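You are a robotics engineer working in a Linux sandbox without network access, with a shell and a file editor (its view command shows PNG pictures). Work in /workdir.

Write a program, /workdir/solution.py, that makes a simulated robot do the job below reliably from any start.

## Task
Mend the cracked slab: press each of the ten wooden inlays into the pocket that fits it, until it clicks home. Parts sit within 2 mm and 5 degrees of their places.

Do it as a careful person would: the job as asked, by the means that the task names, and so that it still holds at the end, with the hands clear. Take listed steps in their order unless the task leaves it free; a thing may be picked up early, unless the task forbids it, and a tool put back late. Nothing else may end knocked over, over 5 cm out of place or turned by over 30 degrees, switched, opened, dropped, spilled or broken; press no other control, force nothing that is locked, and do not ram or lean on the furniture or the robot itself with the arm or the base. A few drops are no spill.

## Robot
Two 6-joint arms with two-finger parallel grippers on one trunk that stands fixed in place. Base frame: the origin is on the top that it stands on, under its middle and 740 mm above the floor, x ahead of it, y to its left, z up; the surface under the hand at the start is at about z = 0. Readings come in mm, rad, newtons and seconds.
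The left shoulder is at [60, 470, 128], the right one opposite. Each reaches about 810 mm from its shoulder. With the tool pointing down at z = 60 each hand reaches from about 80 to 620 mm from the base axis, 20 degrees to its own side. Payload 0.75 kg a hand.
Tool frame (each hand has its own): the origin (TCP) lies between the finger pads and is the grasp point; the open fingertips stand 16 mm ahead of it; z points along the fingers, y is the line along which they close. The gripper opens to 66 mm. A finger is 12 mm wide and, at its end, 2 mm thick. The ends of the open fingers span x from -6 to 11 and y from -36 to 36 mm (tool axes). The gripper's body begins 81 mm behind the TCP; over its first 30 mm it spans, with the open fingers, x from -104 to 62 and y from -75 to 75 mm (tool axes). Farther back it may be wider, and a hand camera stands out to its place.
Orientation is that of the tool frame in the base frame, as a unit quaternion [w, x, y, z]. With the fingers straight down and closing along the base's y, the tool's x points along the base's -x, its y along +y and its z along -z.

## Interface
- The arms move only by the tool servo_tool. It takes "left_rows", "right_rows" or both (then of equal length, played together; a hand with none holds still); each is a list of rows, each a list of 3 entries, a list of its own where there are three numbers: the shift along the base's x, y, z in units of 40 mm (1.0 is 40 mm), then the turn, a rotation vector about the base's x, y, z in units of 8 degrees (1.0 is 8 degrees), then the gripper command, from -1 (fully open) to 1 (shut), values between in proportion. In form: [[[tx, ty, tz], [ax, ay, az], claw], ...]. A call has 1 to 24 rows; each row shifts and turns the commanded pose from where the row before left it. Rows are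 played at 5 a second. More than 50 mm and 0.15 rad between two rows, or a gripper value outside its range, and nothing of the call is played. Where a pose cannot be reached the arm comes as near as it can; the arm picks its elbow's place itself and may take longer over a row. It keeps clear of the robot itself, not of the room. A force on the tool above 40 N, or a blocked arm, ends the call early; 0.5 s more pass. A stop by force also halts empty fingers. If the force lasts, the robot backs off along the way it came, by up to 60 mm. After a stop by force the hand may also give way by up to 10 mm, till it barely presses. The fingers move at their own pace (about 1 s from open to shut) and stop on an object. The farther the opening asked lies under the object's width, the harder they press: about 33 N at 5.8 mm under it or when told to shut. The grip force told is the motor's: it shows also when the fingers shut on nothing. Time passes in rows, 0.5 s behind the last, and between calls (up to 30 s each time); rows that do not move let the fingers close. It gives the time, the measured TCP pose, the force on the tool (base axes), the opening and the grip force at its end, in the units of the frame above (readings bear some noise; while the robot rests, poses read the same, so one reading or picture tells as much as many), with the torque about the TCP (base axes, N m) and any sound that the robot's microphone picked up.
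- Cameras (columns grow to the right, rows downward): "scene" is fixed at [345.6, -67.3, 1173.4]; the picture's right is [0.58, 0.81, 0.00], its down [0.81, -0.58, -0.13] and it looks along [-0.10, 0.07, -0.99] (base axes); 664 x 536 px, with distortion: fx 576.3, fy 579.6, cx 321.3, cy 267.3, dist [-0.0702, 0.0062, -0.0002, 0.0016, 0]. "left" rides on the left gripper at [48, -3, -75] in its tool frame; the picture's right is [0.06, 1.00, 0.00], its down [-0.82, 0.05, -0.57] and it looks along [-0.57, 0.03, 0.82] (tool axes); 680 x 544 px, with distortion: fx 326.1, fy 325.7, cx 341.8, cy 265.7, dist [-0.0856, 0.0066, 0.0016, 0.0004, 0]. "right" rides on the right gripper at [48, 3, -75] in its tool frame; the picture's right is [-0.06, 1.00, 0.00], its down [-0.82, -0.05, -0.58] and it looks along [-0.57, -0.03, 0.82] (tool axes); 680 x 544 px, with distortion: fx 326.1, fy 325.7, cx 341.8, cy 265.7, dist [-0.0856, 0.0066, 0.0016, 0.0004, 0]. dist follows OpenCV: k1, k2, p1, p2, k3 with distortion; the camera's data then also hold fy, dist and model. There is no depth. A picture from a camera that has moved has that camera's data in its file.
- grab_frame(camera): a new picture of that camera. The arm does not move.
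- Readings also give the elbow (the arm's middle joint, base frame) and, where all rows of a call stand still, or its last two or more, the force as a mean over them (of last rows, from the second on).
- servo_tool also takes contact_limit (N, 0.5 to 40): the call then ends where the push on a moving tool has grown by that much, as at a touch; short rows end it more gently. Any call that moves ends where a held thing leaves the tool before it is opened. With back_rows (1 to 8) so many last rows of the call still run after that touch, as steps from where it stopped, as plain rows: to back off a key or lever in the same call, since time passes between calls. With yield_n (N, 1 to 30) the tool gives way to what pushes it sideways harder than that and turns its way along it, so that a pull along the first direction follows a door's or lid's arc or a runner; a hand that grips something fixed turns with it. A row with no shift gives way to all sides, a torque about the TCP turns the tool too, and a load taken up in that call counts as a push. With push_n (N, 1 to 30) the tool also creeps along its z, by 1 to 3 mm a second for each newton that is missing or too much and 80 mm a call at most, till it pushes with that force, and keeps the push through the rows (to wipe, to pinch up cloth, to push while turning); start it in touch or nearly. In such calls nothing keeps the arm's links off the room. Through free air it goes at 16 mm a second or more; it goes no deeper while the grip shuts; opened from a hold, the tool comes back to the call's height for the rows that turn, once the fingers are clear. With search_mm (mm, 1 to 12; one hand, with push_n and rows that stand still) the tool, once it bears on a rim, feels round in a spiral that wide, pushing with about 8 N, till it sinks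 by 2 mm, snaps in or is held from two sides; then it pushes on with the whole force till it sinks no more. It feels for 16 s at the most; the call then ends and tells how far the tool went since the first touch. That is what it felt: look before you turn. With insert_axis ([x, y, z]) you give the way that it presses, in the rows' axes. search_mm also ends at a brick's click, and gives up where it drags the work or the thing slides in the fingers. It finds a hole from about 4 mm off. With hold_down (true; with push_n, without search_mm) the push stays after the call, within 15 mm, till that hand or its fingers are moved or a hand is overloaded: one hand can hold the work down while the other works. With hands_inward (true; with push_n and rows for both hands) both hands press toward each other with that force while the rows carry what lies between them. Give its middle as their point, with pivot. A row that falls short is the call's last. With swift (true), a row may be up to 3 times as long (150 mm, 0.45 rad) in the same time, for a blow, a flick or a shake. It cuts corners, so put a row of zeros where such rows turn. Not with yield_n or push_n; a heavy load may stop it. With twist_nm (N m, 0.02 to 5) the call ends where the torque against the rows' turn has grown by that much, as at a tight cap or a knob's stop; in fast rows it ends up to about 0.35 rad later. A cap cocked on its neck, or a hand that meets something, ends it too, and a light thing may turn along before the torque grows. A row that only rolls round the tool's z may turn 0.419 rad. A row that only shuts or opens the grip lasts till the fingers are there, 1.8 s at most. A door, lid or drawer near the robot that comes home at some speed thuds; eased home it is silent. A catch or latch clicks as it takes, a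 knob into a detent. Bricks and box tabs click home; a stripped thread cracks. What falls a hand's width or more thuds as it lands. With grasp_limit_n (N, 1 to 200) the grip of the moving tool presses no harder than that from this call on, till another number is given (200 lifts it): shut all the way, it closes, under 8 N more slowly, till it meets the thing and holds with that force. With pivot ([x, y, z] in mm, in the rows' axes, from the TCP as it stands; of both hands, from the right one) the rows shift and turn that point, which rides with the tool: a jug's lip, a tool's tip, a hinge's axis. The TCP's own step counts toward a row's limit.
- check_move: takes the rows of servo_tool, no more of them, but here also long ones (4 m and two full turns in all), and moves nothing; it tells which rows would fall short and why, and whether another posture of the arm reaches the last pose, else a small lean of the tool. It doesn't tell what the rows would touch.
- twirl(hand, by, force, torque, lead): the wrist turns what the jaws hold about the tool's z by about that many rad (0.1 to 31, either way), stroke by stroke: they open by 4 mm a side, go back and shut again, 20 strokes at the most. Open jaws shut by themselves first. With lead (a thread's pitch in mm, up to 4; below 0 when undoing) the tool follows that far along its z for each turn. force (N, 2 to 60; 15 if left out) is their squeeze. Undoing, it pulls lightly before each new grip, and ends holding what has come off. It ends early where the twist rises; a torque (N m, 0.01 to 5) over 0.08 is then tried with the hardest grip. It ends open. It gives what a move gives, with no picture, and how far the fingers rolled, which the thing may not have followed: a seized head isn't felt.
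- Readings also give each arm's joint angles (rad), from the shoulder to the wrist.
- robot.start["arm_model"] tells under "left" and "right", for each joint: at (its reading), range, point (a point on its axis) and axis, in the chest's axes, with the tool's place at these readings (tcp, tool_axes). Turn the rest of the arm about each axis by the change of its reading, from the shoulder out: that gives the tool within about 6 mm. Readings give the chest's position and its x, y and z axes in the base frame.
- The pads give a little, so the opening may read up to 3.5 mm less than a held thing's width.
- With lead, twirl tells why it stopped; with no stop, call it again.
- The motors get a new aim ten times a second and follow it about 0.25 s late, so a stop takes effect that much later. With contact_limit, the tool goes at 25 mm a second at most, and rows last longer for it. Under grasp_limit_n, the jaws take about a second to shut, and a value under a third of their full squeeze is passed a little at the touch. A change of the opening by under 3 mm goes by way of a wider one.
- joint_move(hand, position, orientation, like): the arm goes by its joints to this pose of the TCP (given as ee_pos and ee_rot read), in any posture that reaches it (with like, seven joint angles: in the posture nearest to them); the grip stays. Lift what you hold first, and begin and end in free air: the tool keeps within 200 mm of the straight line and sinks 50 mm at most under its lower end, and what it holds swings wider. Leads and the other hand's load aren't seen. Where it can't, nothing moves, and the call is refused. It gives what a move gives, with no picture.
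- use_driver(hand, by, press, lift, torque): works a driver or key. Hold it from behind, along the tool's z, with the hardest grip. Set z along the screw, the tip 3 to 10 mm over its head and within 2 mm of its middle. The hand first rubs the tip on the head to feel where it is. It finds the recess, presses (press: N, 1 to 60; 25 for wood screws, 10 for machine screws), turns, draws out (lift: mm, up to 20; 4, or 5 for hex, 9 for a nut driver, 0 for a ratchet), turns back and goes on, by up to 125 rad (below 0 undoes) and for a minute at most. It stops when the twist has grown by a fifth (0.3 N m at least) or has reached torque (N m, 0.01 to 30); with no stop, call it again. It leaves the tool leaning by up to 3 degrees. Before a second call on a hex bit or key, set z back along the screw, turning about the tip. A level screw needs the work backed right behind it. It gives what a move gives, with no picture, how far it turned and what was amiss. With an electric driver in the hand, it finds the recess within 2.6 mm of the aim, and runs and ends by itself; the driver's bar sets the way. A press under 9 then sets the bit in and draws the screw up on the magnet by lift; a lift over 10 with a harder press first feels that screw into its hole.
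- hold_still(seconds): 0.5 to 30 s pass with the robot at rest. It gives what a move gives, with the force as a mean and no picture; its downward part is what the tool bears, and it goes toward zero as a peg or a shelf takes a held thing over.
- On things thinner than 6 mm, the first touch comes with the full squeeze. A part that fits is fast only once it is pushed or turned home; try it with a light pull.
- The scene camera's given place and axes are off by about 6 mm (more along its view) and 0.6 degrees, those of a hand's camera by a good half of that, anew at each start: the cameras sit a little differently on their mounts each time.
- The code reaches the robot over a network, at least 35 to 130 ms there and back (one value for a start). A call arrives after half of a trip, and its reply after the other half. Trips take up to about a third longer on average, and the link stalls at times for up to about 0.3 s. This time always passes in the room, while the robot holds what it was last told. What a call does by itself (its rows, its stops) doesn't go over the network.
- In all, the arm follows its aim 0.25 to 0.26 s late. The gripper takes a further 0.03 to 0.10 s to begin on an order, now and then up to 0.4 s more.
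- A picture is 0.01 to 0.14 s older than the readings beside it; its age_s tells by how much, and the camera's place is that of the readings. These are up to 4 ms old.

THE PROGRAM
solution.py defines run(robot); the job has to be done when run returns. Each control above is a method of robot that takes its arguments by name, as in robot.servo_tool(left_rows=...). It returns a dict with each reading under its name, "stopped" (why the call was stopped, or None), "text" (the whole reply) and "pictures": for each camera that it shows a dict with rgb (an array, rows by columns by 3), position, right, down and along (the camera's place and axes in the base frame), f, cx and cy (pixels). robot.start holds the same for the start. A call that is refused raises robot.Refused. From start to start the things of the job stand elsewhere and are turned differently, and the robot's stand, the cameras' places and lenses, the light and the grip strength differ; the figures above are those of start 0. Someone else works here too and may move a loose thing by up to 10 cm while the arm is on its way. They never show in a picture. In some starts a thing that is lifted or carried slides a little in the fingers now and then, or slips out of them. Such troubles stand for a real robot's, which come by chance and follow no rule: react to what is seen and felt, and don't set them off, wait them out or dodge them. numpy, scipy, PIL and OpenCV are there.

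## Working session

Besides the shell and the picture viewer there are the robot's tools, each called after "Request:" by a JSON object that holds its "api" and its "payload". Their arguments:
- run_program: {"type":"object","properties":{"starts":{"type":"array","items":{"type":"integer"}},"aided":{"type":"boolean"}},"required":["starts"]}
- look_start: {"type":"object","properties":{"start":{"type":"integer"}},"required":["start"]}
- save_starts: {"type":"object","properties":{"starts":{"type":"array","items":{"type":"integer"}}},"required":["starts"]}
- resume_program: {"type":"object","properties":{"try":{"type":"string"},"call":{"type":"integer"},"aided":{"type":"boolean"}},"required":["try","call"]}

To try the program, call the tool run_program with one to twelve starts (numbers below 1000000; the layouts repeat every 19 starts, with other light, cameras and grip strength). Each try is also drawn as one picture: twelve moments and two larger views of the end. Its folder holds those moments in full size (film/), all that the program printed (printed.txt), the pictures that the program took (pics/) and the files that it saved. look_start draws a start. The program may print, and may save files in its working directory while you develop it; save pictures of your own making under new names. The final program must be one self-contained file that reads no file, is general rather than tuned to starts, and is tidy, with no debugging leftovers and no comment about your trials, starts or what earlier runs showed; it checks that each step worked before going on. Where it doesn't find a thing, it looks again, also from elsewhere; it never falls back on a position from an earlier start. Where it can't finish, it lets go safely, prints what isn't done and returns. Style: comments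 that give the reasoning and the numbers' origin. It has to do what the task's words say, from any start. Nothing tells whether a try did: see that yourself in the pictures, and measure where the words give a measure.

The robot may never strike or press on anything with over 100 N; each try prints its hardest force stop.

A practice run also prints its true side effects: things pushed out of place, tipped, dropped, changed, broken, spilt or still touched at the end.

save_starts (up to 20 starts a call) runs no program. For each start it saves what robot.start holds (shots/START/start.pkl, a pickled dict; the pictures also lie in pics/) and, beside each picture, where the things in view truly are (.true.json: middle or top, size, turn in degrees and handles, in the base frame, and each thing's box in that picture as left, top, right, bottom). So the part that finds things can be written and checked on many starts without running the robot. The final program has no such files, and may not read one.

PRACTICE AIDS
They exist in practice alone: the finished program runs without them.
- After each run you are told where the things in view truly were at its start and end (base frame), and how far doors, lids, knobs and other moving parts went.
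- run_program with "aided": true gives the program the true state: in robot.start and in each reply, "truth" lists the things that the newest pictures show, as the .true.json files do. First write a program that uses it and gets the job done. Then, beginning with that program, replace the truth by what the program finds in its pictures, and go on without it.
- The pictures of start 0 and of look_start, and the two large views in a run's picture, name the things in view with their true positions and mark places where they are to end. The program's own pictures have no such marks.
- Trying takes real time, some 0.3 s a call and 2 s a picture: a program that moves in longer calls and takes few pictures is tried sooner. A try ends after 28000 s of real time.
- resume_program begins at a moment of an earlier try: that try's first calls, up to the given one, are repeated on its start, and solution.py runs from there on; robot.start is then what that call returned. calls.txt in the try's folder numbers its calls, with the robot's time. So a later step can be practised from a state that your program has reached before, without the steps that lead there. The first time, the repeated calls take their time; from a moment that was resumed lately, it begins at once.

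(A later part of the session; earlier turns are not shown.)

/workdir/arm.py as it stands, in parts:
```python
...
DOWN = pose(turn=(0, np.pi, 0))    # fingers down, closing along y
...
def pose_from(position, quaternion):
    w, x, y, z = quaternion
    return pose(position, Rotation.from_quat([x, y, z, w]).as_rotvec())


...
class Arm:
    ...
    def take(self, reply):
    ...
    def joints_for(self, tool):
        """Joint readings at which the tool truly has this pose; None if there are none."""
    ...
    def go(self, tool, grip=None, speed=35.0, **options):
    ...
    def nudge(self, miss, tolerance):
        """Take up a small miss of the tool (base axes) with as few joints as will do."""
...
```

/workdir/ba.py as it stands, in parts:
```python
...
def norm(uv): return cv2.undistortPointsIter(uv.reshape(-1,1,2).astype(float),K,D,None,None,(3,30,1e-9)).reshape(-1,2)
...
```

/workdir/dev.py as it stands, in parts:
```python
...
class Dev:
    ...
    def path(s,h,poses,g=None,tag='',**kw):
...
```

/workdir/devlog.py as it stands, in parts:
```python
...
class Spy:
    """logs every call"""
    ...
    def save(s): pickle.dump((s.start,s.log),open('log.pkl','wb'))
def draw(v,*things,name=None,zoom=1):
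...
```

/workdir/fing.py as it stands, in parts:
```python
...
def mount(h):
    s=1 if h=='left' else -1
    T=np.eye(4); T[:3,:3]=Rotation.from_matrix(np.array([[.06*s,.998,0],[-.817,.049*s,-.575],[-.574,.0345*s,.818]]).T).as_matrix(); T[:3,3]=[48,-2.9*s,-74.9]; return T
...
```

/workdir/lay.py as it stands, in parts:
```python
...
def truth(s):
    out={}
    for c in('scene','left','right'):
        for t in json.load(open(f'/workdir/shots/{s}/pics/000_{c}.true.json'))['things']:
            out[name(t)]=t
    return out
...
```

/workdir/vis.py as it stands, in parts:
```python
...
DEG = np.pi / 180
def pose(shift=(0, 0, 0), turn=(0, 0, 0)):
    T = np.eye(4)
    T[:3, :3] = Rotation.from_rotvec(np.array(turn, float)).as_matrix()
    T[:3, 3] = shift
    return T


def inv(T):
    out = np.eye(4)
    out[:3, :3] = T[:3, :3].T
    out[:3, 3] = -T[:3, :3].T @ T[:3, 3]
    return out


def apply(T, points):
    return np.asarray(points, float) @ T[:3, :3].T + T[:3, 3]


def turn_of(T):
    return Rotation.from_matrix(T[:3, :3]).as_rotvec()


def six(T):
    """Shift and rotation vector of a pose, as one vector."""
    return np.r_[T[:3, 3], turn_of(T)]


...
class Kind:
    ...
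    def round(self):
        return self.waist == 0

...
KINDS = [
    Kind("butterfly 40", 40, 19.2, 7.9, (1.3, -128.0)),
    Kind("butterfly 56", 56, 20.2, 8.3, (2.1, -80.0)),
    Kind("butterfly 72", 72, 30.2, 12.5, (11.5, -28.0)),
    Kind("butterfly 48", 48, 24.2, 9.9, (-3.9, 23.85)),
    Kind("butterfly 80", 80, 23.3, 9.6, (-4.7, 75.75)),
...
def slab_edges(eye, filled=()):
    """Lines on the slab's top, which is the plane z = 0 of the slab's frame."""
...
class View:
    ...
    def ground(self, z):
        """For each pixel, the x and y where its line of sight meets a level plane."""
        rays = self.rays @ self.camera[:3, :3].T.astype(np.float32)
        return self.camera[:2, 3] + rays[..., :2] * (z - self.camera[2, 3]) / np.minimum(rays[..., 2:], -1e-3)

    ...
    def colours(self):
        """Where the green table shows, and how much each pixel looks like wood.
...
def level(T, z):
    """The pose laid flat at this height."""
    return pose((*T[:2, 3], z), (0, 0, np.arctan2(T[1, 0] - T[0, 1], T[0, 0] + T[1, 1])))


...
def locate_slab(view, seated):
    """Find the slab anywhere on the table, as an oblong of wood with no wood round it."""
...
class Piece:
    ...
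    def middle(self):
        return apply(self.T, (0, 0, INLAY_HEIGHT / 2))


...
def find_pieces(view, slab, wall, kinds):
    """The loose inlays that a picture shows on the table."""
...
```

```bash
cd /workdir && cat arm.py && cat devlog.py && cat fing.py && cat lay.py && cat solution.py
```

```text
from vis import *

# ---------------------------------------------------------------------------
# One arm: its kinematics, the error of its readings, and its moves
# ---------------------------------------------------------------------------
JOINTS = [0, 1, 3, 4, 5, 6]    # the third entry of the readings is no joint
OPEN = 66.0
DOWN = pose(turn=(0, np.pi, 0))    # fingers down, closing along y
# How far a joint's aim may stray before friction lets it follow, from slow sweeps.
SLIDING = np.array([4.5, 9, 5, 1, 1, 3]) / 1000
STICKING = np.array([7, 13, 10, 6, 6, 8]) / 1000


JITTER = 0.001


def pose_from(position, quaternion):
    w, x, y, z = quaternion
    return pose(position, Rotation.from_quat([x, y, z, w]).as_rotvec())


def shifted(T, shift):
    return pose(shift) @ T


def between(A, B, share):
    """The pose that far on the straight way from A to B."""
    T = pose(turn=share * turn_of(B @ inv(A))) @ A
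    T[:3, 3] = A[:3, 3] + share * (B[:3, 3] - A[:3, 3])
    return T


def gap(A, B):
    """Shift and turn, in the base's axes, that take pose B to pose A."""
    return np.r_[A[:3, 3] - B[:3, 3], turn_of(A @ inv(B))]


class Chain:
    def __init__(self, start, side):
        model = start["arm_model"][side]
        chest = pose(start["chest position"])
        self.at = np.array(model["at"])[JOINTS]
        self.range = np.array(model["range"])[JOINTS]
        self.points = apply(chest, np.array(model["point"])[JOINTS])
        self.axes = unit(np.array(model["axis"], float)[JOINTS])
        self.tool = chest @ pose(model["tcp"], Rotation.from_matrix(np.array(model["tool_axes"]).T).as_rotvec())

    def forward(self, q):
        """The tool's pose at these joint angles, and its Jacobian."""
        turns = Rotation.from_rotvec(self.axes * (q - self.at)[:, None]).as_matrix()
        T, points, axes = np.eye(4), [], []
        for R, point, axis in zip(turns, self.points, self.axes):
            points.append(apply(T, point))
            axes.append(T[:3, :3] @ axis)
            step = np.eye(4)
            step[:3, :3], step[:3, 3] = R, point - R @ point
            T = T @ step
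        T = T @ self.tool
        return T, np.vstack([np.cross(axes, T[:3, 3] - np.array(points)).T, np.array(axes).T])

    def inverse(self, goal, q):
        """Joint angles near q that reach the goal, or None."""
        q = np.array(q, float)
        for _ in range(40):
            T, J = self.forward(q)
            step = np.linalg.solve(J + 1e-9 * np.eye(6), gap(goal, T))
            q += step * min(1, 0.4 / max(np.abs(step).max(), 1e-9))
            if np.abs(step).max() < 1e-5:
                return q
        return None


class Arm:
    # The readings' error: six joint offsets, a shift and turn in the base's axes and
    # a shift and turn in the tool's. This fits the slab's pictures to 0.3 mm, 0.1 degrees.
    ERROR_SPREAD = np.r_[np.array([2, 1, 1, 3.5, 2, 3]) * DEG, [6] * 3, [0.7 * DEG] * 3, [1.5] * 3, [0.5 * DEG] * 3]

    def __init__(self, robot, side):
        self.robot, self.side = robot, side
        self.sign = 1 if side == "left" else -1
        self.chain = Chain(robot.start, side)
        self.take(robot.start)
        self.aim = self.read
        self.lead = np.zeros(6)    # how far each joint's aim is ahead of the joint
        self.grip = OPEN
        self.nominal_mount = inv(self.read) @ View(robot.start["pictures"][side]).told
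        self.mount = self.nominal_mount
        self.error = np.zeros(18)
        self.sightings = []

    def take(self, reply):
        side = self.side
        self.reply = reply
        self.read = pose_from(reply[side + "_ee_pos"], reply[side + "_ee_rot"])
        # The pose is told more finely than the joint angles are.
        q = np.array(reply[side + "_joint angles"])[JOINTS]
        T, J = self.chain.forward(q)
        self.q = q + np.clip(np.linalg.lstsq(J, gap(self.read, T), rcond=None)[0], -0.005, 0.005)
        self.opening = reply[side + "_gripper_width"]
        self.force = np.array(reply[side + "_wrist_force"])

    # -- where the tool truly is

    def corrected(self, read, q, error=None):
        e = self.error if error is None else error
        T = self.chain.forward(q + e[:6])[0] @ inv(self.chain.forward(q)[0]) @ read @ pose(e[12:15], e[15:])
        T[:3, :3] = pose(turn=e[9:12])[:3, :3] @ T[:3, :3]
        return shifted(T, e[6:9])

    @property
    def tool(self):
        return self.corrected(self.read, self.q)

    def learn(self, sighting, tool):
        """Refit the readings' error with one more true pose of the tool."""
        self.sightings.append((*sighting, tool))
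        noise = np.r_[[0.4] * 3, [0.12 * DEG] * 3]

        def misses(e):
            return np.concatenate([gap(self.corrected(read, q, e), seen) / noise
                                   for read, q, seen in self.sightings])

        e = self.error
        for _ in range(3):
            r = misses(e)
            J = np.array([(misses(e + d) - r) * 1e3 for d in np.diag(self.ERROR_SPREAD) * 1e-3]).T
            weight = np.repeat(1 / (1 + (r.reshape(-1, 6) ** 2).mean(1) / 9), 6)
            step = np.linalg.solve(J.T @ (J * weight[:, None]) + np.eye(18),
                                   -J.T @ (weight * r) - e / self.ERROR_SPREAD)
            e = e + step * self.ERROR_SPREAD
        self.error = e

    def joints_for(self, tool):
        """Joint readings at which the tool truly has this pose; None if there are none."""
        e = self.error
        T = shifted(tool, -e[6:9])
        T[:3, :3] = pose(turn=-e[9:12])[:3, :3] @ T[:3, :3]
        T = T @ inv(pose(e[12:15], e[15:]))
        out = T[:2, 3] - self.chain.points[0, :2]
        bearing = -self.sign * np.arctan2(out[1], out[0])
        seed = np.array([bearing, 0.2, 1.5, 0, 1.4, bearing])
        seed[5] += turn_of(inv(self.chain.forward(seed)[0]) @ T)[2] * self.roll_sense
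        q = self.chain.inverse(T, seed)
        if q is None:
            return None
        q = q - e[:6]
        q[5] = (q[5] + np.pi) % (2 * np.pi) - np.pi
        return q

    @property
    def roll_sense(self):
        return np.sign(self.chain.axes[5] @ self.chain.tool[:3, 2])

    # -- moves

    def play(self, aims, grip=None, **options):
        """Send the aim through these poses (in the readings' frame), a row each."""
        if grip is not None:
            self.grip = grip
        claw = float(np.clip(1 - 2 * self.grip / OPEN, -1, 1))
        for first in range(0, len(aims), 24):
            rows = []
            for aim in aims[first:first + 24]:
                step = gap(aim, self.aim)
                rows.append([(step[:3] / 40).tolist(), (step[3:] / (8 * DEG)).tolist(), claw])
                self.aim = aim
            self.take(self.robot.servo_tool(**{self.side + "_rows": rows}, **options))
            if self.reply["stopped"]:
                break
        return self.reply

    def drive(self, joints, grip=None, **options):
        """Move the aims through these joint angles, in free air.

        Sag and earlier stops leave the robot's aim unknown by some millimetres, so each
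        move starts afresh from the readings and from the lead that friction allows.
        """
        before, last = self.q, self.q + self.lead
        self.aim = self.chain.forward(last)[0]
        self.play([self.chain.forward(q)[0] for q in joints], grip, **options)
        for q in joints:
            self.lead, last = np.clip(self.lead + q - last, -SLIDING, SLIDING), q
        self.lead = np.where(np.abs(self.q - before) > 3 * STICKING, self.lead,
                             np.clip(last - self.q, -STICKING, STICKING))
        return self.reply

    def go(self, tool, grip=None, speed=35.0, **options):
        q = self.joints_for(tool)
        start, goal = self.chain.forward(self.q)[0], self.chain.forward(q)[0]
        roll = q[5] - self.q[5]
        # The wrist's roll is taken out of the straight way, so that it never passes its stop.
        unrolled = goal @ pose(turn=(0, 0, -roll * self.roll_sense))
        way = gap(unrolled, start)
        n = int(max(np.linalg.norm(way[:3]) / speed, (np.linalg.norm(way[3:]) + abs(roll)) / 0.12)) + 1
        joints, last, lead = [], self.q, self.lead
        for s in np.arange(1, n + 1) / n:
            q = self.chain.inverse(between(start, unrolled, s) @ pose(turn=(0, 0, s * roll * self.roll_sense)), last)
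            lead = np.where(np.abs(q - last) > 0.001, np.sign(q - last) * SLIDING, lead)
            joints.append(q + lead)
            last = q
        return self.drive(joints + joints[-1:], grip, **options)

    def nudge(self, miss, tolerance):
        """Take up a small miss of the tool (base axes) with as few joints as will do."""
        J = self.chain.forward(self.q)[1] / tolerance[:, None]
        miss = miss / tolerance
        best = None
        for moving in itertools.product((False, True), repeat=6):
            moving = np.array(moving)
            step = np.zeros(6)
            step[moving] = np.linalg.lstsq(J[:, moving], miss, rcond=None)[0]
            cost = ((miss - J @ step) ** 2).sum() + ((J[:, moving] * JITTER) ** 2).sum() + 0.3 * moving.sum()
            if best is None or cost < best[0]:
                best = cost, step
        step = best[1]
        way = np.sign(step)
        lead = np.where(way == 0, 0.6 * self.lead, way * np.maximum(way * self.lead, 0.8 * SLIDING) + 0.6 * step)
        return self.drive([self.q + lead] * 2)

    def settle(self, tool, tolerance, tries=8):
        for i in range(tries):
            miss = gap(tool, self.tool)
            if (np.abs(miss) < tolerance).all():
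                print('      settled',i,np.round(miss/np.r_[1,1,1,DEG,DEG,DEG],1))
                return True
            self.nudge(miss, tolerance)
        print('      unsettled',np.round(gap(tool, self.tool)/np.r_[1,1,1,DEG,DEG,DEG],1))
        return False

    def look(self):
        view = View(self.robot.grab_frame(camera=self.side)["pictures"][self.side])
        view.blocked = view.cover([apply(inv(self.mount), s) for s in finger_solids(self.opening)], 5)
        view.sighting = (view.told @ inv(self.nominal_mount), self.q)
        view.camera = self.corrected(*view.sighting) @ self.mount
        return view
import pickle,time,numpy as np
class Spy:
    """logs every call"""
    def __init__(s,robot,verbose=False):
        s.r=robot; s.start=robot.start; s.Refused=robot.Refused; s.log=[]; s.verbose=verbose; s.n=0
    def __getattr__(s,name):
        f=getattr(s.r,name)
        def call(**kw):
            r=f(**kw); s.n+=1
            s.log.append((name,kw,r))
            if s.verbose and name=='servo_tool':
                h='left' if 'left_rows' in kw else 'right'
                extra=[l for l in r['text'].split('\n') if not l.startswith(('left_','right_','clock','chest','left joints','right joints','truth'))]
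                print('    #%d'%s.n,r['clock'],h,len(kw[h+'_rows']),{k:v for k,v in kw.items() if 'rows' not in k},r[h+'_ee_pos'],'F',r[h+'_wrist_force'],'w',r[h+'_gripper_width'],r[h+'_grasp_force'],r['stopped'],extra)
            return r
        return call
    def save(s): pickle.dump((s.start,s.log),open('log.pkl','wb'))
def draw(v,*things,name=None,zoom=1):
    import cv2
    from vis import apply
    im=cv2.resize(v.rgb[...,::-1].astype('u1'),None,fx=zoom,fy=zoom,interpolation=cv2.INTER_CUBIC)
    for (T,e),c in zip(things,[(0,0,255),(255,255,0),(0,255,0),(255,0,255)]*3):
        px=v.project(apply(T,e.at))
        for p in px[v.shows(px)]: cv2.circle(im,(round((p[0]+.5)*zoom-.5),round((p[1]+.5)*zoom-.5)),0 if zoom<2 else 1,c,-1)
    if name: cv2.imwrite(name,im)
    return im
from vis import *
import pickle
from scipy.optimize import least_squares
np.set_printoptions(precision=2,suppress=True,linewidth=160)
def mount(h):
    s=1 if h=='left' else -1
    T=np.eye(4); T[:3,:3]=Rotation.from_matrix(np.array([[.06*s,.998,0],[-.817,.049*s,-.575],[-.574,.0345*s,.818]]).T).as_matrix(); T[:3,3]=[48,-2.9*s,-74.9]; return T
def fedges(g,w):
    xa,xb,t,ox,oy,cx,cy,dy=g; out=[]
    for s in(-1,1):
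        y=w/2+dy
        out+=[Edges.line((xa,s*(y+t),16),(xa+ox,s*(y+t+oy),-24),(0,0,1),BRIGHTER,1e9),Edges.line((xa,s*y,16),(xb,s*y,16),(0,-s,0),BRIGHTER,1e9,margin=2.5),Edges.line((xb,s*y,16),(xb+cx,s*(y+cy),-34),(0,-s,0),BRIGHTER,1e9,margin=2.5)]
    res=[]
    for e,n in zip(out,(16,8,16)*2):
        res.append(Edges.make(np.linspace(e.at[0],e.at[1],n),e.along[0],e.across[0],BRIGHTER))
    return Edges.join(res)
if __name__=='__main__':
  V=[]
  for s in range(19):
    d=pickle.load(open(f'shots/{s}/start.pkl','rb'))
    for h in('left','right'): V.append((View(d['pictures'][h]),h,d[h+'_gripper_width'],len(V)))
  L=[l for l in pickle.load(open('runs/003_start0/log.pkl','rb'))]
  V.append((View(L[-3]['pictures']['right']),'right',L[-4]['right_gripper_width'],1)); print(V[-1][2])
  v=V[1][0]; T=inv(mount('right'))
  g=np.array([6,-6,1.5,10,12,-17,2,0.]); 
  M=np.zeros((38,6))
  grid=np.array(list(itertools.product(np.arange(-9,9.1,1.5),repeat=3)))
  for v,h,w,i in V[:38]:
    G=[inv(mount(h))@pose(-d) for d in grid]; b=best_guesses(v,fedges(g,w),G,3,1)[0]; M[i,:3]=(inv(b)-mount(h))[:3,3]
  def cam(h,m): T=mount(h)@pose((0,0,0),m[3:]*DEG); T[:3,3]+=m[:3]; return inv(T)
  for reach in (25,14,8,4,2,2):
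    E=[]
    for v,h,w,i in V:
        e=fedges(g,w); px,n=v.trace(e,cam(h,M[i])); d,c=v.seek(px,n,e.mix,reach); E.append((px+d[:,None]*n,n,np.clip(c/15,0,1)))
    def res(z):
        g,M=z[:8],z[8:].reshape(-1,6); ee={w:fedges(g,w).at for w in set(x[2] for x in V)}
        return np.concatenate([((v.project(apply(cam(h,M[i]),ee[w]))-f)*n).sum(1)*c*(3 if w<50 else 1) for (v,h,w,i),(f,n,c) in zip(V,E)]+[(M/[3,3,3,.3,.3,.3]*.3).ravel()])
    z=np.r_[g,M.ravel()]
    for it in range(3):
        r=res(z); Jm=np.array([(res(z+1e-4*e)-r)/1e-4 for e in np.eye(len(z))]).T; w=1/np.sqrt(1+(r/(reach/6))**2); w[-228:]=1
        z=z-np.linalg.lstsq(Jm*w[:,None],r*w,rcond=None)[0]
    g,M=z[:8],z[8:].reshape(-1,6); print(reach,g,np.percentile(np.abs(res(z)[:-228]),[50,90,98]))
  print(M[:10],M.mean(0),M.std(0),np.abs(M).max(0))
  ims=[]
  for v,h,w,i in [V[0],V[7],V[-1]]:
    im=v.rgb[...,::-1].astype('u1').copy()
    for p in v.project(apply(cam(h,M[i]),fedges(g,w).at)): cv2.circle(im,(round(p[0]),round(p[1])),1,(0,0,255),-1)
    ims.append(im)
  cv2.imwrite('v/a.png',np.hstack(ims))
import json,numpy as np,cv2,pickle
from vis import *
def truth(s):
    out={}
    for c in('scene','left','right'):
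        for t in json.load(open(f'/workdir/shots/{s}/pics/000_{c}.true.json'))['things']:
            out[name(t)]=t
    return out
def name(t):
    if 'slab' in t['name']: return 'slab'
    return ('round %d'%round(t['size'][0]) if 'round' in t['name'] else 'butterfly %d'%round(max(t['size'][:2])))
def ortho(v,z=0,S=0.42):
    X,Y=np.meshgrid(np.arange(-150,900,1/S),np.arange(-800,800,1/S),indexing='ij')
    px=v.project(apply(inv(v.told),np.stack([X,Y,0*X+z],-1))).astype('f4')
    im=cv2.remap(v.rgb[...,::-1].astype('u1'),px,None,cv2.INTER_LINEAR)
    for x in range(-100,900,100):
        for y in range(-700,800,100): cv2.circle(im,(int((y+800)*S),int((x+150)*S)),2 if x*y else 3,(0,0,255) if x*y else (255,255,0),-1)
    return im
if __name__=='__main__':
  ims=[]
  for s in range(19):
    d=pickle.load(open(f'shots/{s}/start.pkl','rb')); v=View(d['pictures']['scene'])
    if s in (0,2,5,8,12,17): ims.append(ortho(v))
    T=truth(s); sl=T.pop('slab')['centre']; txt=[]
    for n,t in T.items():
        x,y,_=t['centre']; sh=np.array([60,470*np.sign(y)]); o=np.array([x,y])-sh; r=np.hypot(*o)
        off=(t['yaw']-90-np.degrees(np.arctan2(o[1],o[0]))+90)%180-90
        nm=n[0]+n[-2:]
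        if r>565 or r<170: txt.append('%s(%d,%d) r%d off%d'%(nm,x,y,r,off))
        if np.hypot(x,y)<135: txt.append('%s POLE(%d,%d) axis%d'%(nm,x,y,(t['yaw']-90+90)%180-90))
    print(s,sl[:2],len(T),v.told[:3,3],txt)
  cv2.imwrite('v/a.png',np.vstack([np.hstack(ims[:3]),np.hstack(ims[3:])]))
import sys; sys.path.insert(0,'/workdir')
from arm import *
from devlog import *
from fing import mount
import pickle
np.set_printoptions(precision=2,suppress=True,linewidth=160)
U=np.r_[1,1,1,DEG,DEG,DEG]
def hand(xyz,yaw=0,tilt=0,roll=0): return pose(xyz,(0,0,yaw*DEG))@pose(turn=(roll*DEG,tilt*DEG,0))@DOWN
def show(T): return six(T)/U
def run(robot):
    robot=Spy(robot,False)
    try: job(robot)
    finally: robot.save()
def job(robot):
    L,A=Arm(robot,'left'),Arm(robot,'right'); S=pose((318,0,30))
    L.go(hand((300,400,250)))
    A.nominal_mount=mount('right')
    A.mount=inv(find_mount(View(robot.start['pictures']['right']),A.nominal_mount,66).T)
    for i,T in enumerate([hand((330,-120,150)),hand((330,-200,140),80),hand((300,-130,130),0,15,15),hand((300,-40,130),170)]):
        A.go(T); v=A.look(); f=find_slab(v,inv(S)@v.camera,10,5,search=9 if i==0 else 3); C=S@inv(f.T)
        print('slab',f.share,f.count,gap(C,v.camera)/U); A.learn(v.sighting,C@inv(A.mount))
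    kind=KINDS[3]; I=pose((425,-355,0),(0,0,(74-90)*DEG))
    grasp=lambda I,up: I@pose((0,0,22-8+up))@DOWN@pose(-TIP)
    tol=np.r_[.5,.5,.9,.7*DEG,.7*DEG,.4*DEG]
    A.go(shifted(A.tool,(0,0,30))); A.go(grasp(I,120))
    for up in (25,):
        A.go(grasp(I,up),grip=40); v=A.look(); P=inv(v.camera)@I
        G=[P@pose((x,y,0),(0,0,a*DEG)) for x in range(-9,10,2) for y in range(-9,10,2) for a in (-4,0,4)]
        f=fit_inlay(v,kind,P,spread(5,(1,1,5)),G); I=v.camera@f.T
        print('inlay',f.share,f.count,show(I),'tool err',gap(A.tool,grasp(I,up))/U)
    A.go(grasp(I,0)); A.settle(grasp(I,0),tol*1.3)
    v=A.look(); f=fit_inlay(v,kind,inv(v.camera)@I,spread(2,3)); print('before',f.share,f.count,show(inv(A.mount@f.T)@pose(TIP)@inv(DOWN)))
    A.play([A.aim],grip=0); print('width',A.opening)
    A.go(grasp(I,70)); v=A.look(); f=fit_inlay(v,kind,f.T,spread(2,3)); print('held',f.share,f.count,show(inv(A.mount@f.T)@pose(TIP)@inv(DOWN)),np.sqrt(np.diag(f.cov))/U)
    goal=S@pose((*kind.pocket,0))
    def see(tag):
        nonlocal f,goal
        v=A.look()
        f=fit_inlay(v,kind,f.T,spread(1,1),mix=ANY_CHANGE); vb=v.blocked.copy(); v.blocked|=SHAPES[kind].cover(v,f.T,4)
        g=find_slab(v,inv(goal@pose((*np.negative(kind.pocket),0)))@v.camera,3,1); v.blocked=vb
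        print(tag,robot.n,'%.2f %d %.2f %d'%(f.share,f.count,g.share,g.count),'rel',show(inv(pose((*kind.pocket,0)))@inv(g.T)@f.T),'model',show(inv(goal)@v.camera@f.T),'held',show(inv(A.mount@f.T)@pose(TIP)@inv(DOWN)))
        goal=v.camera@g.T@pose((*kind.pocket,0))
    at=lambda up:shifted(goal,(0,0,up))@inv(A.mount@f.T)
    A.go(at(45)); A.go(at(10)); see('over'); A.go(at(3)); A.settle(at(3),tol); see('hover')
    state={k:v for k,v in vars(A).items() if k!='robot'}
    pickle.dump((state,f,goal,kind),open('state.pkl','wb'))
    for up in (1,-1,-3,-6,-10,-14):
        A.go(at(up)); print(up,show(inv(goal)@A.tool@A.mount@f.T),A.force,A.reply['stopped'],[l for l in A.reply['text'].split('\n') if not l.startswith(('left','right','clock','chest'))])
    see('down')
    for F in (10,20,30):
        A.play([A.aim]*8,push_n=F); print(F,show(inv(goal)@A.tool@A.mount@f.T),A.force,A.reply['stopped'],[l for l in A.reply['text'].split('\n') if not l.startswith(('left','right_','clock','chest'))])
    see('pushed')
```

```bash
cd /workdir && sed -n 280,345p vis.py; cat t2.py t3.py; cat runs/012_start3/printed.txt; ls runs/012_start3 shots/0 shots/0/pics
```

```text
            pixels = np.clip(self.project(lifted(border, 1)), -3000, 3000)
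            cv2.fillPoly(mask, [np.rint(pixels * 8).astype(np.int32)], 1, shift=3)
        if margin:
            mask = cv2.dilate(mask, cv2.getStructuringElement(cv2.MORPH_ELLIPSE, (2 * margin + 1,) * 2))
        return mask

    def trace(self, edges, T):
        """Pixels of the edge points, and the picture's direction across each edge."""
        pixels = self.project(apply(T, edges.at))
        along = unit(self.project(apply(T, edges.at + 0.1 * edges.along)) - pixels)
        normal = along[:, ::-1] * (1, -1)
        side = self.project(apply(T, edges.at + 0.1 * edges.across)) - pixels
        return pixels, normal * np.where((side * normal).sum(1) < 0, -1, 1)[:, None]

    def seek(self, pixels, normal, mix, reach):
        """Distance along each normal to the edge that shows there, and its contrast."""
        s = np.arange(-reach - 1.5, reach + 1.6, 0.5)
        t = np.arange(-2, 3.0)
        grid = (pixels[:, None, None] + s[None, :, None, None] * normal[:, None, None]
                + t[None, None, :, None] * (normal[:, ::-1] * (1, -1))[:, None, None])
        grid = grid.reshape(len(pixels), -1, 2).astype(np.float32)
        profile = cv2.remap(self.rgb, grid, None, cv2.INTER_CUBIC, borderMode=cv2.BORDER_REPLICATE)
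        profile = profile.reshape(len(pixels), len(s), len(t), 3).mean(2)
        step = profile[:, 4:] - profile[:, :-4]
        slope = np.where(mix.any(1)[:, None], (step * mix[:, None]).sum(2),
                         np.linalg.norm(step, axis=2) / 1.5)
        s = s[3:-3]
        before, here, after = slope[:, :-2], slope[:, 1:-1], slope[:, 2:]
        # Of the peaks, a strong one near the expected place wins.
        merit = np.where((here >= before) & (here > after), here, 0) / (1 + (s / reach) ** 2)
        i, k = np.arange(len(pixels)), merit.argmax(1)
        a, b, c = before[i, k], here[i, k], after[i, k]
        shift = np.clip(0.25 * (a - c) / np.minimum(a - 2 * b + c, -1e-6), -0.25, 0.25)
        return s[k] + shift, np.where(merit[i, k] > 0, b, 0)


@dataclass
class Fit:
    T: np.ndarray         # the thing's pose in the camera's frame
    share: float          # of the edge points in view, those that lie on an edge
    count: int            # the number of these
    cov: np.ndarray       # of a shift and turn in the thing's own frame


def carried(T):
    """Takes a small shift and turn, given in a frame T, to the frame that T is given in."""
    R = T[:3, :3]
    out = np.zeros((6, 6))
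    out[:3, :3] = out[3:, 3:] = R
    out[:3, 3:] = np.cross(T[:3, 3], R.T).T
    return out


def spread(mm, degrees):
    """Covariance of a shift and a turn with these standard deviations."""
    return np.diag(np.r_[np.broadcast_to(mm, 3), np.broadcast_to(degrees, 3) * DEG] ** 2)


def fit_edges(view, edges_at, T, prior, prior_cov, reaches=(6, 4, 2.5, 1.5, 1.5), blocked=None):
    """Move a thing from the pose T until its edges lie on those in the picture.

    The prior pose (with its covariance in the thing's frame) decides what the
    edges leave open.
    """
    prior_info = np.linalg.inv(prior_cov)
    result = Fit(T, 0.0, 0, prior_cov)
from lay import *
import time
np.set_printoptions(precision=1,suppress=True,linewidth=160)
for s in range(19):
  d=pickle.load(open(f'shots/{s}/start.pkl','rb')); T=truth(s); sl=T.pop('slab')['centre']
  v=View(d['pictures']['scene']); t0=time.time(); f=locate_slab(v,[]); t1=time.time()
  S=level(v.told@f.T,30); v.camera=S@inv(f.T)
  wall=np.percentile(v.ground(0)[v.colours[0]][:,0],99.7)
  P=find_pieces(v,S,wall,KINDS); t2=time.time(); txt=[]; errs=[]; L=[]
  for p in P:
    n=min(T,key=lambda n:np.linalg.norm(p.middle-T[n]['centre'])); e=p.middle-T[n]['centre']; dy=(turn_of(p.T)[2]/DEG-T[n]['yaw'])%180-90
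    if np.linalg.norm(e)>14 or n!=p.kind.name or (abs(dy)>7 and not p.kind.round): txt.append('%s as %s e%.0f dy%.0f l%.2f'%(n,p.kind.name,np.linalg.norm(e),dy,p.likeness))
    else: errs.append(np.linalg.norm(e)); L.append(p.likeness)
  print(s,'%.2f %d'%(f.share,f.count),S[:2,3]-sl[:2],'yaw %.1f wall %.0f'%(turn_of(S)[2]/DEG,wall-sl[0]),'n',len(P),'e %.0f l %.2f t %.1f %.1f'%(max(errs),min(L),t1-t0,t2-t1),txt)
from lay import *
np.set_printoptions(precision=1,suppress=True,linewidth=160)
d=pickle.load(open(f'shots/0/start.pkl','rb')); T=truth(0)
v=View(d['pictures']['scene']); f=locate_slab(v,[]); S=level(v.told@f.T,30); print(f.share,f.count,S[:3,3],turn_of(S)/DEG)
v.camera=S@inv(f.T); wall=np.percentile(v.ground(0)[v.colours[0]][:,0],99.7); print(wall)
for p in find_pieces(v,S,wall,KINDS): print(p.kind.name,p.middle,turn_of(p.T)/DEG,p.likeness)
t,w=v.colours; cv2.imwrite('v/a.png',np.hstack([np.uint8(t)*255,np.uint8(np.clip(w*500,0,255))]))
slab 0.9033816425120773 748 [-2.27  0.15  8.15  5.86  4.28 -4.96]
slab 0.9401709401709402 1320 [-0.18 -1.56 -0.36  0.29  0.04  0.1 ]
slab 0.9229934924078091 851 [ 0.56 -0.37 -0.16  0.11  0.09  0.04]
slab 0.9497607655502392 794 [-0.66  0.16  0.18  0.01  0.06 -0.09]
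inlay 0.9910714285714286 222 [ 425.52 -353.25    2.13   -0.08   -0.42  -16.53] tool err [-2.13 -3.56 -0.96  0.05 -0.19  0.21]
      settled 5 [ 0.3  0.5  0.5  0.1 -0.1 -0.1]
before 0.9864864864864865 219 [-0.75 -1.25 13.81 -0.25  0.07 -0.04]
width 12.2
held 1.0 104 [-0.11 -0.03 13.92 -0.8  -0.11  0.06] [0.06 0.12 0.12 0.27 0.21 0.27]
over 28 1.00 103 0.82 371 rel [ 0.75 -5.02  4.41 -1.4   0.23 -0.42] model [ 1.53 -3.94  4.52 -1.42  0.16 -0.19] held [-0.07 -0.04 13.94 -0.21 -0.32  0.04]
      unsettled [-0.4 -0.8 -1.  -0.4 -0.1  0.3]
hover 38 1.00 103 0.85 379 rel [ 0.39  0.45  4.29  0.25  0.17 -0.25] model [ 0.2   0.21  4.24  0.22  0.15 -0.28] held [-0.08 -0.01 14.01 -0.21 -0.36  0.06]
1 [ 0.62  0.19  0.99  0.16  0.17 -0.25] [3.9 7.1 1.2] None []
-1 [ 0.38  0.64 -2.83  0.15 -0.17  0.  ] [ 6.8 11.8  0.4] None []
-3 [ 0.29  0.51 -3.6   0.26 -0.17 -0.04] [ 5.7 11.7  0. ] None []
-6 [ 0.5   0.71 -4.3   0.27 -0.18  0.07] [-0.7 -4.4 -1.9] None []
-10 [ 0.38  0.47 -9.12  0.38 -0.3   0.06] [4.7 8.  2.5] None []
-14 [  0.28   0.38 -10.42   0.37  -0.3    0.03] [5.  8.5 3.1] None []
down 45 0.88 91 0.77 261 rel [  0.1   -0.23 -10.37   0.33  -0.57  -0.21] model [  0.09  -0.62 -10.2    0.36  -0.51  -0.21] held [-0.19  0.07 14.14 -0.28 -0.18  0.28]
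10 [  0.81   0.94 -12.7    0.86  -0.78  -0.32] [ 3.1  6.5 11.7] None ["right joints allow a turn about the tool's z of: [1.92, -4.014]", 'heard: snap']
20 [  1.02   1.03 -12.6    1.31  -1.13  -0.41] [-0.5 -1.  22.2] None ["right joints allow a turn about the tool's z of: [1.92, -4.014]"]
30 [  1.07   1.02 -13.31   1.65  -1.14  -0.48] [-3.4 -5.3 33. ] None ["right joints allow a turn about the tool's z of: [1.92, -4.014]"]
pushed 49 0.84 87 0.74 235 rel [  0.49   0.15 -12.23   0.21  -0.69  -0.16] model [  0.29  -0.24 -11.83   0.2   -0.7   -0.2 ] held [ 0.05  0.21 13.1   1.04 -0.71 -0.03]
runs/012_start3:
calls.txt
film
film.png
log.pkl
pics
printed.txt
solution.py
state.pkl

shots/0:
pics
start.pkl

shots/0/pics:
000_left.json
000_left.png
000_left.true.json
000_right.json
000_right.png
000_right.true.json
000_scene.json
000_scene.png
000_scene.true.json
```

View /workdir/start0/pics/000_scene.png

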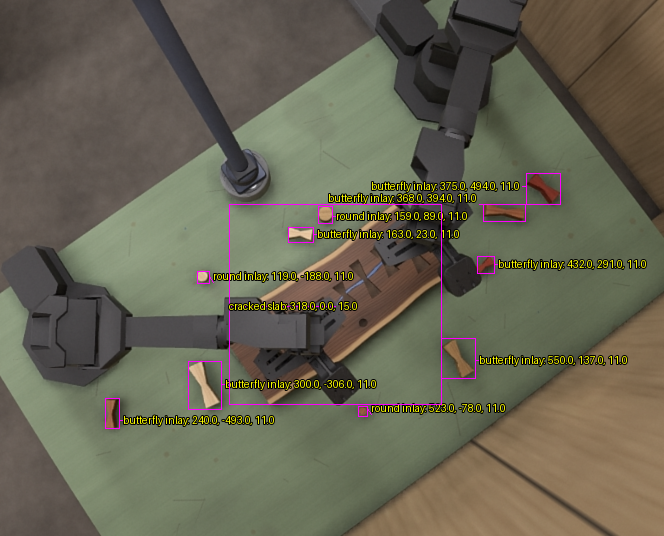

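```bash
cd /workdir && cat > t2.py <<'E'
from lay import *
from devlog import draw
import time,sys
np.set_printoptions(precision=1,suppress=True,linewidth=160)
for s in range(19):
  d=pickle.load(open(f'shots/{s}/start.pkl','rb')); T=truth(s); sl=T.pop('slab')['centre']
  v=View(d['pictures']['scene']); t0=time.time(); f=locate_slab(v,[]); t1=time.time()
  S=level(v.told@f.T,30); raw=six(v.told@f.T)/np.r_[1,1,1,DEG,DEG,DEG]; v.camera=S@inv(f.T)
  wall=np.percentile(v.ground(0)[v.colours[0]][:,0],99.7)
  P=find_pieces(v,S,wall,KINDS); t2=time.time(); txt=[]; errs=[0]; L=[1]
  off=np.r_[S[:2,3]-sl[:2],0]
  for p in P:
    n=min(T,key=lambda n:np.linalg.norm(p.middle-off-T[n]['centre'])); e=p.middle-off-T[n]['centre']; dy=(turn_of(p.T)[2]/DEG-T[n]['yaw'])%180-90
    if np.linalg.norm(e)>14 or n!=p.kind.name or (abs(dy)>7 and not p.kind.round): txt.append('%s as %s e%.0f dy%.0f l%.2f (%d,%d)'%(n,p.kind.name,np.linalg.norm(e),dy,p.likeness,*p.middle[:2]))
    else: errs.append(np.linalg.norm(e)); L.append(p.likeness)
  print(s,'%.2f %d'%(f.share,f.count),raw-np.r_[sl[:2],30,0,0,0],'wall %.0f'%(wall-S[0,3]),'n',len(P),'e %.0f l %.2f t %.1f %.1f'%(max(errs),min(L),t1-t0,t2-t1),txt)
  if s==0: draw(v,(f.T,slab_edges(inv(f.T)[:3,3])),name='v/a.png',zoom=2)
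E
python t2.py
```

```text
0 0.60 891 [-19.5   0.1   0.5  -0.1  -0.4  -0.2] wall 375 n 11 e 4 l 0.70 t 1.3 1.9 ['butterfly 64 as butterfly 40 e263 dy-19 l0.85 (563,654)']
1 0.53 797 [ -6.6   4.2 -10.4   0.3  -0.3   0.9] wall 375 n 10 e 10 l 0.54 t 1.0 2.0 []
2 0.81 1208 [ 0.2  1.9 -0.5 -0.1 -0.2 -0.7] wall 377 n 11 e 7 l 0.89 t 1.2 2.2 ['butterfly 88 as butterfly 88 e340 dy-33 l0.35 (685,-592)', 'butterfly 72 as butterfly 48 e11 dy-2 l0.77 (269,464)', 'round 30 as round 16 e10 dy-60 l0.75 (428,392)']
3 0.76 1138 [ 3.6 -0.1  4.9 -0.2  0.3 -0. ] wall 378 n 10 e 2 l 0.87 t 1.2 2.0 ['butterfly 80 as butterfly 56 e11 dy0 l0.83 (201,282)']
4 0.74 1114 [27.7  2.8  8.1  0.  -0.5 -0.6] wall 377 n 10 e 6 l 0.81 t 1.2 1.8 ['butterfly 48 as butterfly 40 e6 dy-2 l0.92 (229,-511)', 'round 30 as round 22 e7 dy2 l0.81 (263,247)']
5 0.75 1124 [-18.4  16.9   1.2   0.3  -0.1  -0.6] wall 376 n 11 e 7 l 0.89 t 1.1 2.3 ['butterfly 88 as butterfly 88 e302 dy78 l0.70 (686,-693)']
6 0.72 1074 [ 1.9  7.3  4.9  0.2 -0.1 -0. ] wall 377 n 10 e 4 l 0.87 t 1.2 1.9 ['round 22 as round 16 e4 dy-55 l0.83 (306,-391)', 'butterfly 48 as butterfly 40 e3 dy-1 l0.90 (120,-164)']
7 0.70 1045 [ 5.4 10.4  1.7  0.3 -0.6 -0.4] wall 376 n 10 e 5 l 0.86 t 1.1 2.0 ['butterfly 88 as butterfly 48 e20 dy-3 l0.78 (174,-217)', 'butterfly 64 as butterfly 56 e2 dy-1 l0.89 (106,15)', 'butterfly 72 as butterfly 64 e2 dy-1 l0.84 (99,162)', 'butterfly 80 as butterfly 56 e11 dy2 l0.71 (262,251)']
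8 0.74 1105 [-8.9 -8.3 -3.9 -0.7  0.3  0.1] wall 377 n 10 e 3 l 0.89 t 1.2 2.1 ['butterfly 72 as butterfly 64 e3 dy1 l0.94 (136,243)']
9 0.60 892 [ 4.6 -0.8 18.2 -0.3  0.9  0.4] wall 381 n 10 e 6 l 0.81 t 1.3 1.9 ['butterfly 48 as butterfly 40 e4 dy-2 l0.91 (116,-339)', 'butterfly 88 as butterfly 80 e4 dy-0 l0.93 (170,-212)', 'round 30 as round 22 e4 dy-20 l0.85 (138,-115)']
10 0.95 1421 [ 3.8 -7.9 11.4 -0.4 -0.  -0.3] wall 379 n 10 e 5 l 0.84 t 1.2 2.0 []
11 0.79 1190 [-9.9 -5.6  0.2  0.1  0.4  0.7] wall 383 n 10 e 8 l 0.90 t 1.1 2.1 ['butterfly 72 as butterfly 64 e6 dy0 l0.94 (137,308)']
12 0.78 1168 [-9.9  4.3  2.6  0.1  0.3  0. ] wall 377 n 11 e 2 l 0.92 t 1.4 2.1 ['butterfly 40 as round 22 e12 dy-84 l0.82 (542,562)', 'butterfly 88 as butterfly 88 e382 dy7 l0.19 (577,-617)', 'butterfly 56 as round 22 e18 dy75 l0.77 (253,-190)']
13 0.77 1148 [ 4.8 -5.6 -5.  -0.4 -0.1 -0.5] wall 378 n 11 e 5 l 0.73 t 1.2 2.4 ['round 16 as butterfly 88 e356 dy2 l0.89 (568,-700)']
14 0.80 1199 [-0.   6.5  5.2  0.2 -0.   0.7] wall 380 n 11 e 6 l 0.90 t 1.2 2.0 ['butterfly 56 as round 16 e9 dy-21 l0.42 (130,-312)', 'butterfly 48 as round 22 e18 dy56 l0.65 (276,-255)', 'butterfly 64 as butterfly 56 e6 dy-7 l0.66 (215,439)', 'round 16 as butterfly 72 e272 dy89 l0.88 (641,-598)', 'butterfly 80 as butterfly 56 e7 dy1 l0.84 (453,403)']
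15 0.87 1303 [-5.1  3.8  1.4  0.3  0.5  0. ] wall 377 n 10 e 3 l 0.77 t 1.1 2.1 ['round 22 as round 16 e4 dy-81 l0.83 (175,-155)', 'round 30 as round 22 e4 dy21 l0.82 (113,66)', 'butterfly 64 as butterfly 56 e5 dy0 l0.79 (155,279)']
16 0.78 1165 [-9.6 24.9  6.3  0.6 -0.2 -0. ] wall 375 n 11 e 3 l 0.88 t 1.2 2.0 ['round 30 as butterfly 88 e333 dy-33 l0.29 (570,773)']
17 0.71 1067 [  1.1 -11.9  10.9  -0.4  -0.1   0.3] wall 379 n 11 e 4 l 0.89 t 1.1 2.2 ['round 30 as butterfly 88 e406 dy-6 l0.60 (103,700)', 'butterfly 72 as butterfly 64 e2 dy2 l0.92 (513,236)', 'butterfly 40 as butterfly 40 e7 dy21 l0.65 (378,315)']
18 0.69 1026 [ -2.5 -14.5  -9.2   0.    0.7  -0.3] wall 380 n 11 e 4 l 0.91 t 1.2 2.3 ['round 22 as butterfly 88 e422 dy-45 l0.17 (583,-739)', 'butterfly 72 as butterfly 64 e5 dy0 l0.92 (223,368)', 'butterfly 80 as butterfly 88 e295 dy-33 l0.55 (586,651)']
```

```bash
cd /workdir && cat > t3.py <<'E'
from lay import *
from arm import *
from fing import mount
np.set_printoptions(precision=3,suppress=True,linewidth=160)
class R: pass
for s in (0,1,5,9):
  r=R(); r.start=pickle.load(open(f'shots/{s}/start.pkl','rb'))
  for h in ('left','right'):
    a=Arm(r,h); print(s,h,six(inv(mount(h))@a.nominal_mount)/np.r_[1,1,1,DEG,DEG,DEG],a.read[:3,3],a.chain.points[0],a.chain.points[1])
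print(a.chain.range); print(a.chain.points); print(a.chain.axes); print(r.start.keys())
L=pickle.load(open('runs/012_start3/log.pkl','rb'))[1]
print([ (n,list(x.keys())) for n,k,x in L if n=='grab_frame'][0])
for d in (150,200,250,300,400,500,560,580):
  for t in (-30,0,30):
    T=pose((60+d,-470,30),(0,t*DEG,0))@DOWN; q=a.joints_for(T); w=apply(T,(0,0,-200))
    print(d,t,None if q is None else q[[1,2,4]],round(np.linalg.norm(w-a.chain.points[1])),end=' | ')
  print()
E
python t3.py
```

```text
0 left [-0.609 -0.196  0.601  0.022  0.051  0.033] [316.7 157.9 253.5] [ 60.  470.2  79.8] [ 60.  470.2 127.8]
0 right [-1.036 -0.003 -0.216 -0.104  0.063 -0.003] [337.3 -97.7 216.2] [  60.  -469.8   79.8] [  60.  -469.8  127.8]
1 left [ 0.458 -0.057  0.248  0.079  0.075 -0.099] [331.3 119.4 217. ] [ 59.9 470.1  79.8] [ 59.9 470.1 127.8]
1 right [ 0.433  0.184 -0.    -0.013  0.113 -0.127] [ 335.2 -106.7  216.2] [  59.9 -469.9   79.8] [  59.9 -469.9  127.8]
5 left [ 0.618 -0.21   0.221 -0.077 -0.071 -0.182] [331.1 120.5 216.2] [ 60.2 469.9  79.9] [ 60.2 469.9 127.9]
5 right [ 0.486  0.272 -0.044  0.01   0.047 -0.136] [ 321.7 -145.   251.3] [  60.2 -470.1   79.9] [  60.2 -470.1  127.9]
9 left [-0.167  0.205  0.502 -0.001 -0.045 -0.018] [334.2 114.3 265.2] [ 60.  470.2  80. ] [ 60.  470.2 128. ]
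9 right [-0.351  0.505  0.133 -0.08  -0.037  0.027] [ 319.2 -150.3  248.9] [  60.  -469.8   80. ] [  60.  -469.8  128. ]
[[-3.054  3.054]
 [-1.815  1.222]
 [ 0.035  3.107]
 [-3.054  3.054]
 [-1.833  2.199]
 [-3.054  3.054]]
[[  60.  -469.8   80. ]
 [  60.  -469.8  128. ]
 [ 134.3 -378.3  410.3]
 [ 259.3 -224.3  435.8]
 [ 321.8 -147.3  448.6]
 [ 320.3 -148.8  343.9]]
[[ 0.     0.     1.   ]
 [-0.776  0.63   0.   ]
 [-0.776  0.63   0.   ]
 [ 0.625  0.77   0.128]
 [-0.777  0.63   0.002]
 [-0.014 -0.014 -1.   ]]
dict_keys(['stopped', 'text', 'clock', 'left_ee_pos', 'left_ee_rot', 'left_wrist_force', 'left_torque', 'left_gripper_width', 'left_grasp_force', 'left_joint angles', 'left_elbow', 'right_ee_pos', 'right_ee_rot', 'right_wrist_force', 'right_torque', 'right_gripper_width', 'right_grasp_force', 'right_joint angles', 'right_elbow', 'chest position', 'chest axes', 'pictures', 'arm_model'])
('grab_frame', ['stopped', 'text', 'taken', 'pictures'])
150 -30 [-0.963  3.039  0.542] 90 | 150 0 [-0.457  2.73   0.869] 181 | 150 30 [-0.022  2.447  1.24 ] 261 | 
200 -30 [-0.584  2.922  0.281] 125 | 200 0 [-0.263  2.579  0.826] 225 | 200 30 [0.111 2.267 1.288] 309 | 
250 -30 [-0.345  2.776  0.187] 168 | 250 0 [-0.101  2.414  0.829] 270 | 250 30 [0.238 2.074 1.354] 358 | 
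300 -30 [-0.168  2.617  0.17 ] 214 | 300 0 [0.043 2.237 0.862] 317 | 300 30 [0.366 1.865 1.435] 407 | 
400 -30 [0.111 2.266 0.241] 309 | 400 0 [0.315 1.839 0.989] 413 | 400 30 [0.648 1.364 1.654] 506 | 
500 -30 [0.366 1.864 0.388] 407 | 500 0 [0.611 1.335 1.197] 510 | 500 30 [1.185 0.328 2.153] 605 | 
560 -30 [0.529 1.581 0.509] 466 | 560 0 [0.849 0.895 1.398] 569 | 560 30 None 664 | 
580 -30 [0.587 1.476 0.556] 486 | 580 0 [0.966 0.671 1.505] 589 | 580 30 None 684 | 
```

```bash
cd /workdir && cat > t3.py <<'E'
from lay import *
from arm import *
from fing import mount
np.set_printoptions(precision=3,suppress=True,linewidth=160)
for run in ('012_start3','003_start0'):
  L=pickle.load(open(f'runs/{run}/log.pkl','rb'))
  if isinstance(L,tuple): st,L=L; L=[x for n,k,x in L]
  last=None;c=0
  for x in L:
    if 'right_ee_pos' in x: last=x
    elif 'right' in x['pictures'] and last and c<6:
        c+=1; p=x['pictures']['right']; print(six(inv(mount('right'))@inv(pose_from(last['right_ee_pos'],last['right_ee_rot']))@View(p).told)/np.r_[1,1,1,DEG,DEG,DEG])
  print({k:v for k,v in p.items() if k!='rgb'}, last['right_ee_rot'],last['right_joint angles'])
E
python t3.py; cat runs/012_start3/calls.txt | head -20
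```

```text
[-0.582 -0.256 -0.439 -0.008  0.001 -0.037]
[ 0.092 -0.378 -0.575  0.02  -0.023 -0.019]
[-0.082 -0.306 -0.569 -0.005 -0.111  0.028]
[ 0.624  0.243 -0.122 -0.064  0.065 -0.065]
[-0.479 -0.051 -0.08   0.02  -0.176 -0.036]
[-0.651 -0.147 -0.373 -0.111 -0.055 -0.086]
{'position': array([ 381. , -340.2,  102.9]), 'right': array([ 0.215,  0.971, -0.109]), 'down': array([ 0.788, -0.107,  0.606]), 'along': array([ 0.577, -0.216, -0.788]), 'f': 326.1, 'cx': 341.8, 'cy': 265.7, 'fy': 325.7, 'dist': array([-0.086,  0.007,  0.002,  0.   ,  0.   ]), 'model': 'radial', 'age_s': 0.05} [0.057, -0.041, 0.997, -0.033] [1.124, 0.84, 0.0, 0.869, -0.134, 1.438, 1.059]
[-0.767 -0.343  0.058  0.158  0.16   0.01 ]
[-0.516  0.066 -0.252  0.069  0.125  0.051]
[ 0.036 -0.102 -0.686 -0.043  0.107  0.025]
[-1.25   0.175 -2.93  -0.219  0.531  0.058]
[-0.981 -0.511 -0.39  -0.048  0.057 -0.069]
[-0.957  0.294 -0.231 -0.154  0.061  0.061]
{'position': array([268.8,  12.7, 138.6]), 'right': array([ 0.058,  0.998, -0.013]), 'down': array([ 0.821, -0.04 ,  0.57 ]), 'along': array([ 0.568, -0.044, -0.822]), 'f': 326.1, 'cx': 341.8, 'cy': 265.7, 'fy': 325.7, 'dist': array([-0.086,  0.007,  0.002,  0.   ,  0.   ]), 'model': 'radial', 'age_s': 0.045} [-0.005, -0.001, 1.0, 0.002] [0.553, -0.096, 0.0, 2.124, 0.009, 1.122, 0.546]
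1 3.0 s servo_tool
2 4.8 s servo_tool
3 5.0 s grab_frame
4 9.9 s servo_tool
5 9.9 s grab_frame
6 13.9 s servo_tool
7 14.0 s grab_frame
8 19.7 s servo_tool
9 20.9 s servo_tool
10 20.9 s grab_frame
11 22.2 s servo_tool
12 27.6 s servo_tool
13 29.0 s servo_tool
14 30.4 s servo_tool
15 30.4 s grab_frame
16 31.5 s servo_tool
17 32.5 s servo_tool
18 33.4 s servo_tool
19 34.4 s servo_tool
20 35.4 s servo_tool
```

```bash
cd /workdir && cat > solution.py <<'E'
import sys; sys.path.insert(0,'/workdir')
from arm import *
from devlog import *
def hand(xyz,yaw=0,tilt=0,roll=0): return pose(xyz,(0,0,yaw*DEG))@pose(turn=(roll*DEG,tilt*DEG,0))@DOWN
def run(robot):
    robot=Spy(robot,False)
    try: job(robot)
    finally: robot.save()
def job(robot):
    L,A=Arm(robot,'left'),Arm(robot,'right')
    L.go(hand((300,400,250)))
    rng=np.random.default_rng(0)
    for i in range(12):
        T=hand(np.array((310,-60,85))+rng.normal(size=3)*(4,4,2))
        if i%2==0: A.go(T)
        else: A.nudge(np.r_[rng.normal(size=3)*1.5,0,0,0],np.r_[.5,.5,.9,.7*DEG,.7*DEG,.4*DEG])
        robot.grab_frame(camera='right'); A.take(robot.hold_still(seconds=0.5)); robot.grab_frame(camera='right'); A.take(robot.hold_still(seconds=0.5))
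E
```

```text
(no output)
```

Request:
{"api": "run_program", "payload": {"starts": [3]}}

```text
start 3: the program ran to its end; ended at 43 s after 61 calls; force stops 0; side effects: none; picture: runs/013_start3/film.png
truly, at the start (base frame, mm): butterfly inlay middle [226.0, -440.0, 11.0], turned -122.0 degrees; butterfly inlay middle [258.0, 470.0, 11.0], turned -106.0 degrees; butterfly inlay middle [201.0, 293.0, 11.0], turned 168.0 degrees; butterfly inlay middle [425.0, -355.0, 11.0], turned 74.0 degrees; butterfly inlay middle [374.0, 328.0, 11.0], turned -83.0 degrees; butterfly inlay middle [501.0, -114.0, 11.0], turned -95.0 degrees; butterfly inlay middle [506.0, 88.0, 11.0], turned 13.0 degrees; round inlay middle [107.0, 166.0, 11.0], turned 13.0 degrees; round inlay middle [117.0, -237.0, 11.0], turned 174.0 degrees; round inlay middle [345.0, -449.0, 11.0], turned 54.0 degrees; cracked slab middle [318.0, 0.0, 15.0], turned -90.0 degrees
truly, at the end (base frame, mm): butterfly inlay middle [226.0, -440.0, 11.0], turned -122.0 degrees; butterfly inlay middle [258.0, 470.0, 11.0], turned -106.0 degrees; butterfly inlay middle [201.0, 293.0, 11.0], turned 168.0 degrees; butterfly inlay middle [425.0, -355.0, 11.0], turned 74.0 degrees; butterfly inlay middle [374.0, 328.0, 11.0], turned -83.0 degrees; butterfly inlay middle [501.0, -114.0, 11.0], turned -95.0 degrees; butterfly inlay middle [506.0, 88.0, 11.0], turned 13.0 degrees; round inlay middle [107.0, 166.0, 11.0], turned 13.0 degrees; round inlay middle [117.0, -237.0, 11.0], turned 174.0 degrees; round inlay middle [345.0, -449.0, 11.0], turned 54.0 degrees; cracked slab middle [318.0, 0.0, 15.0], turned -90.0 degrees
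```

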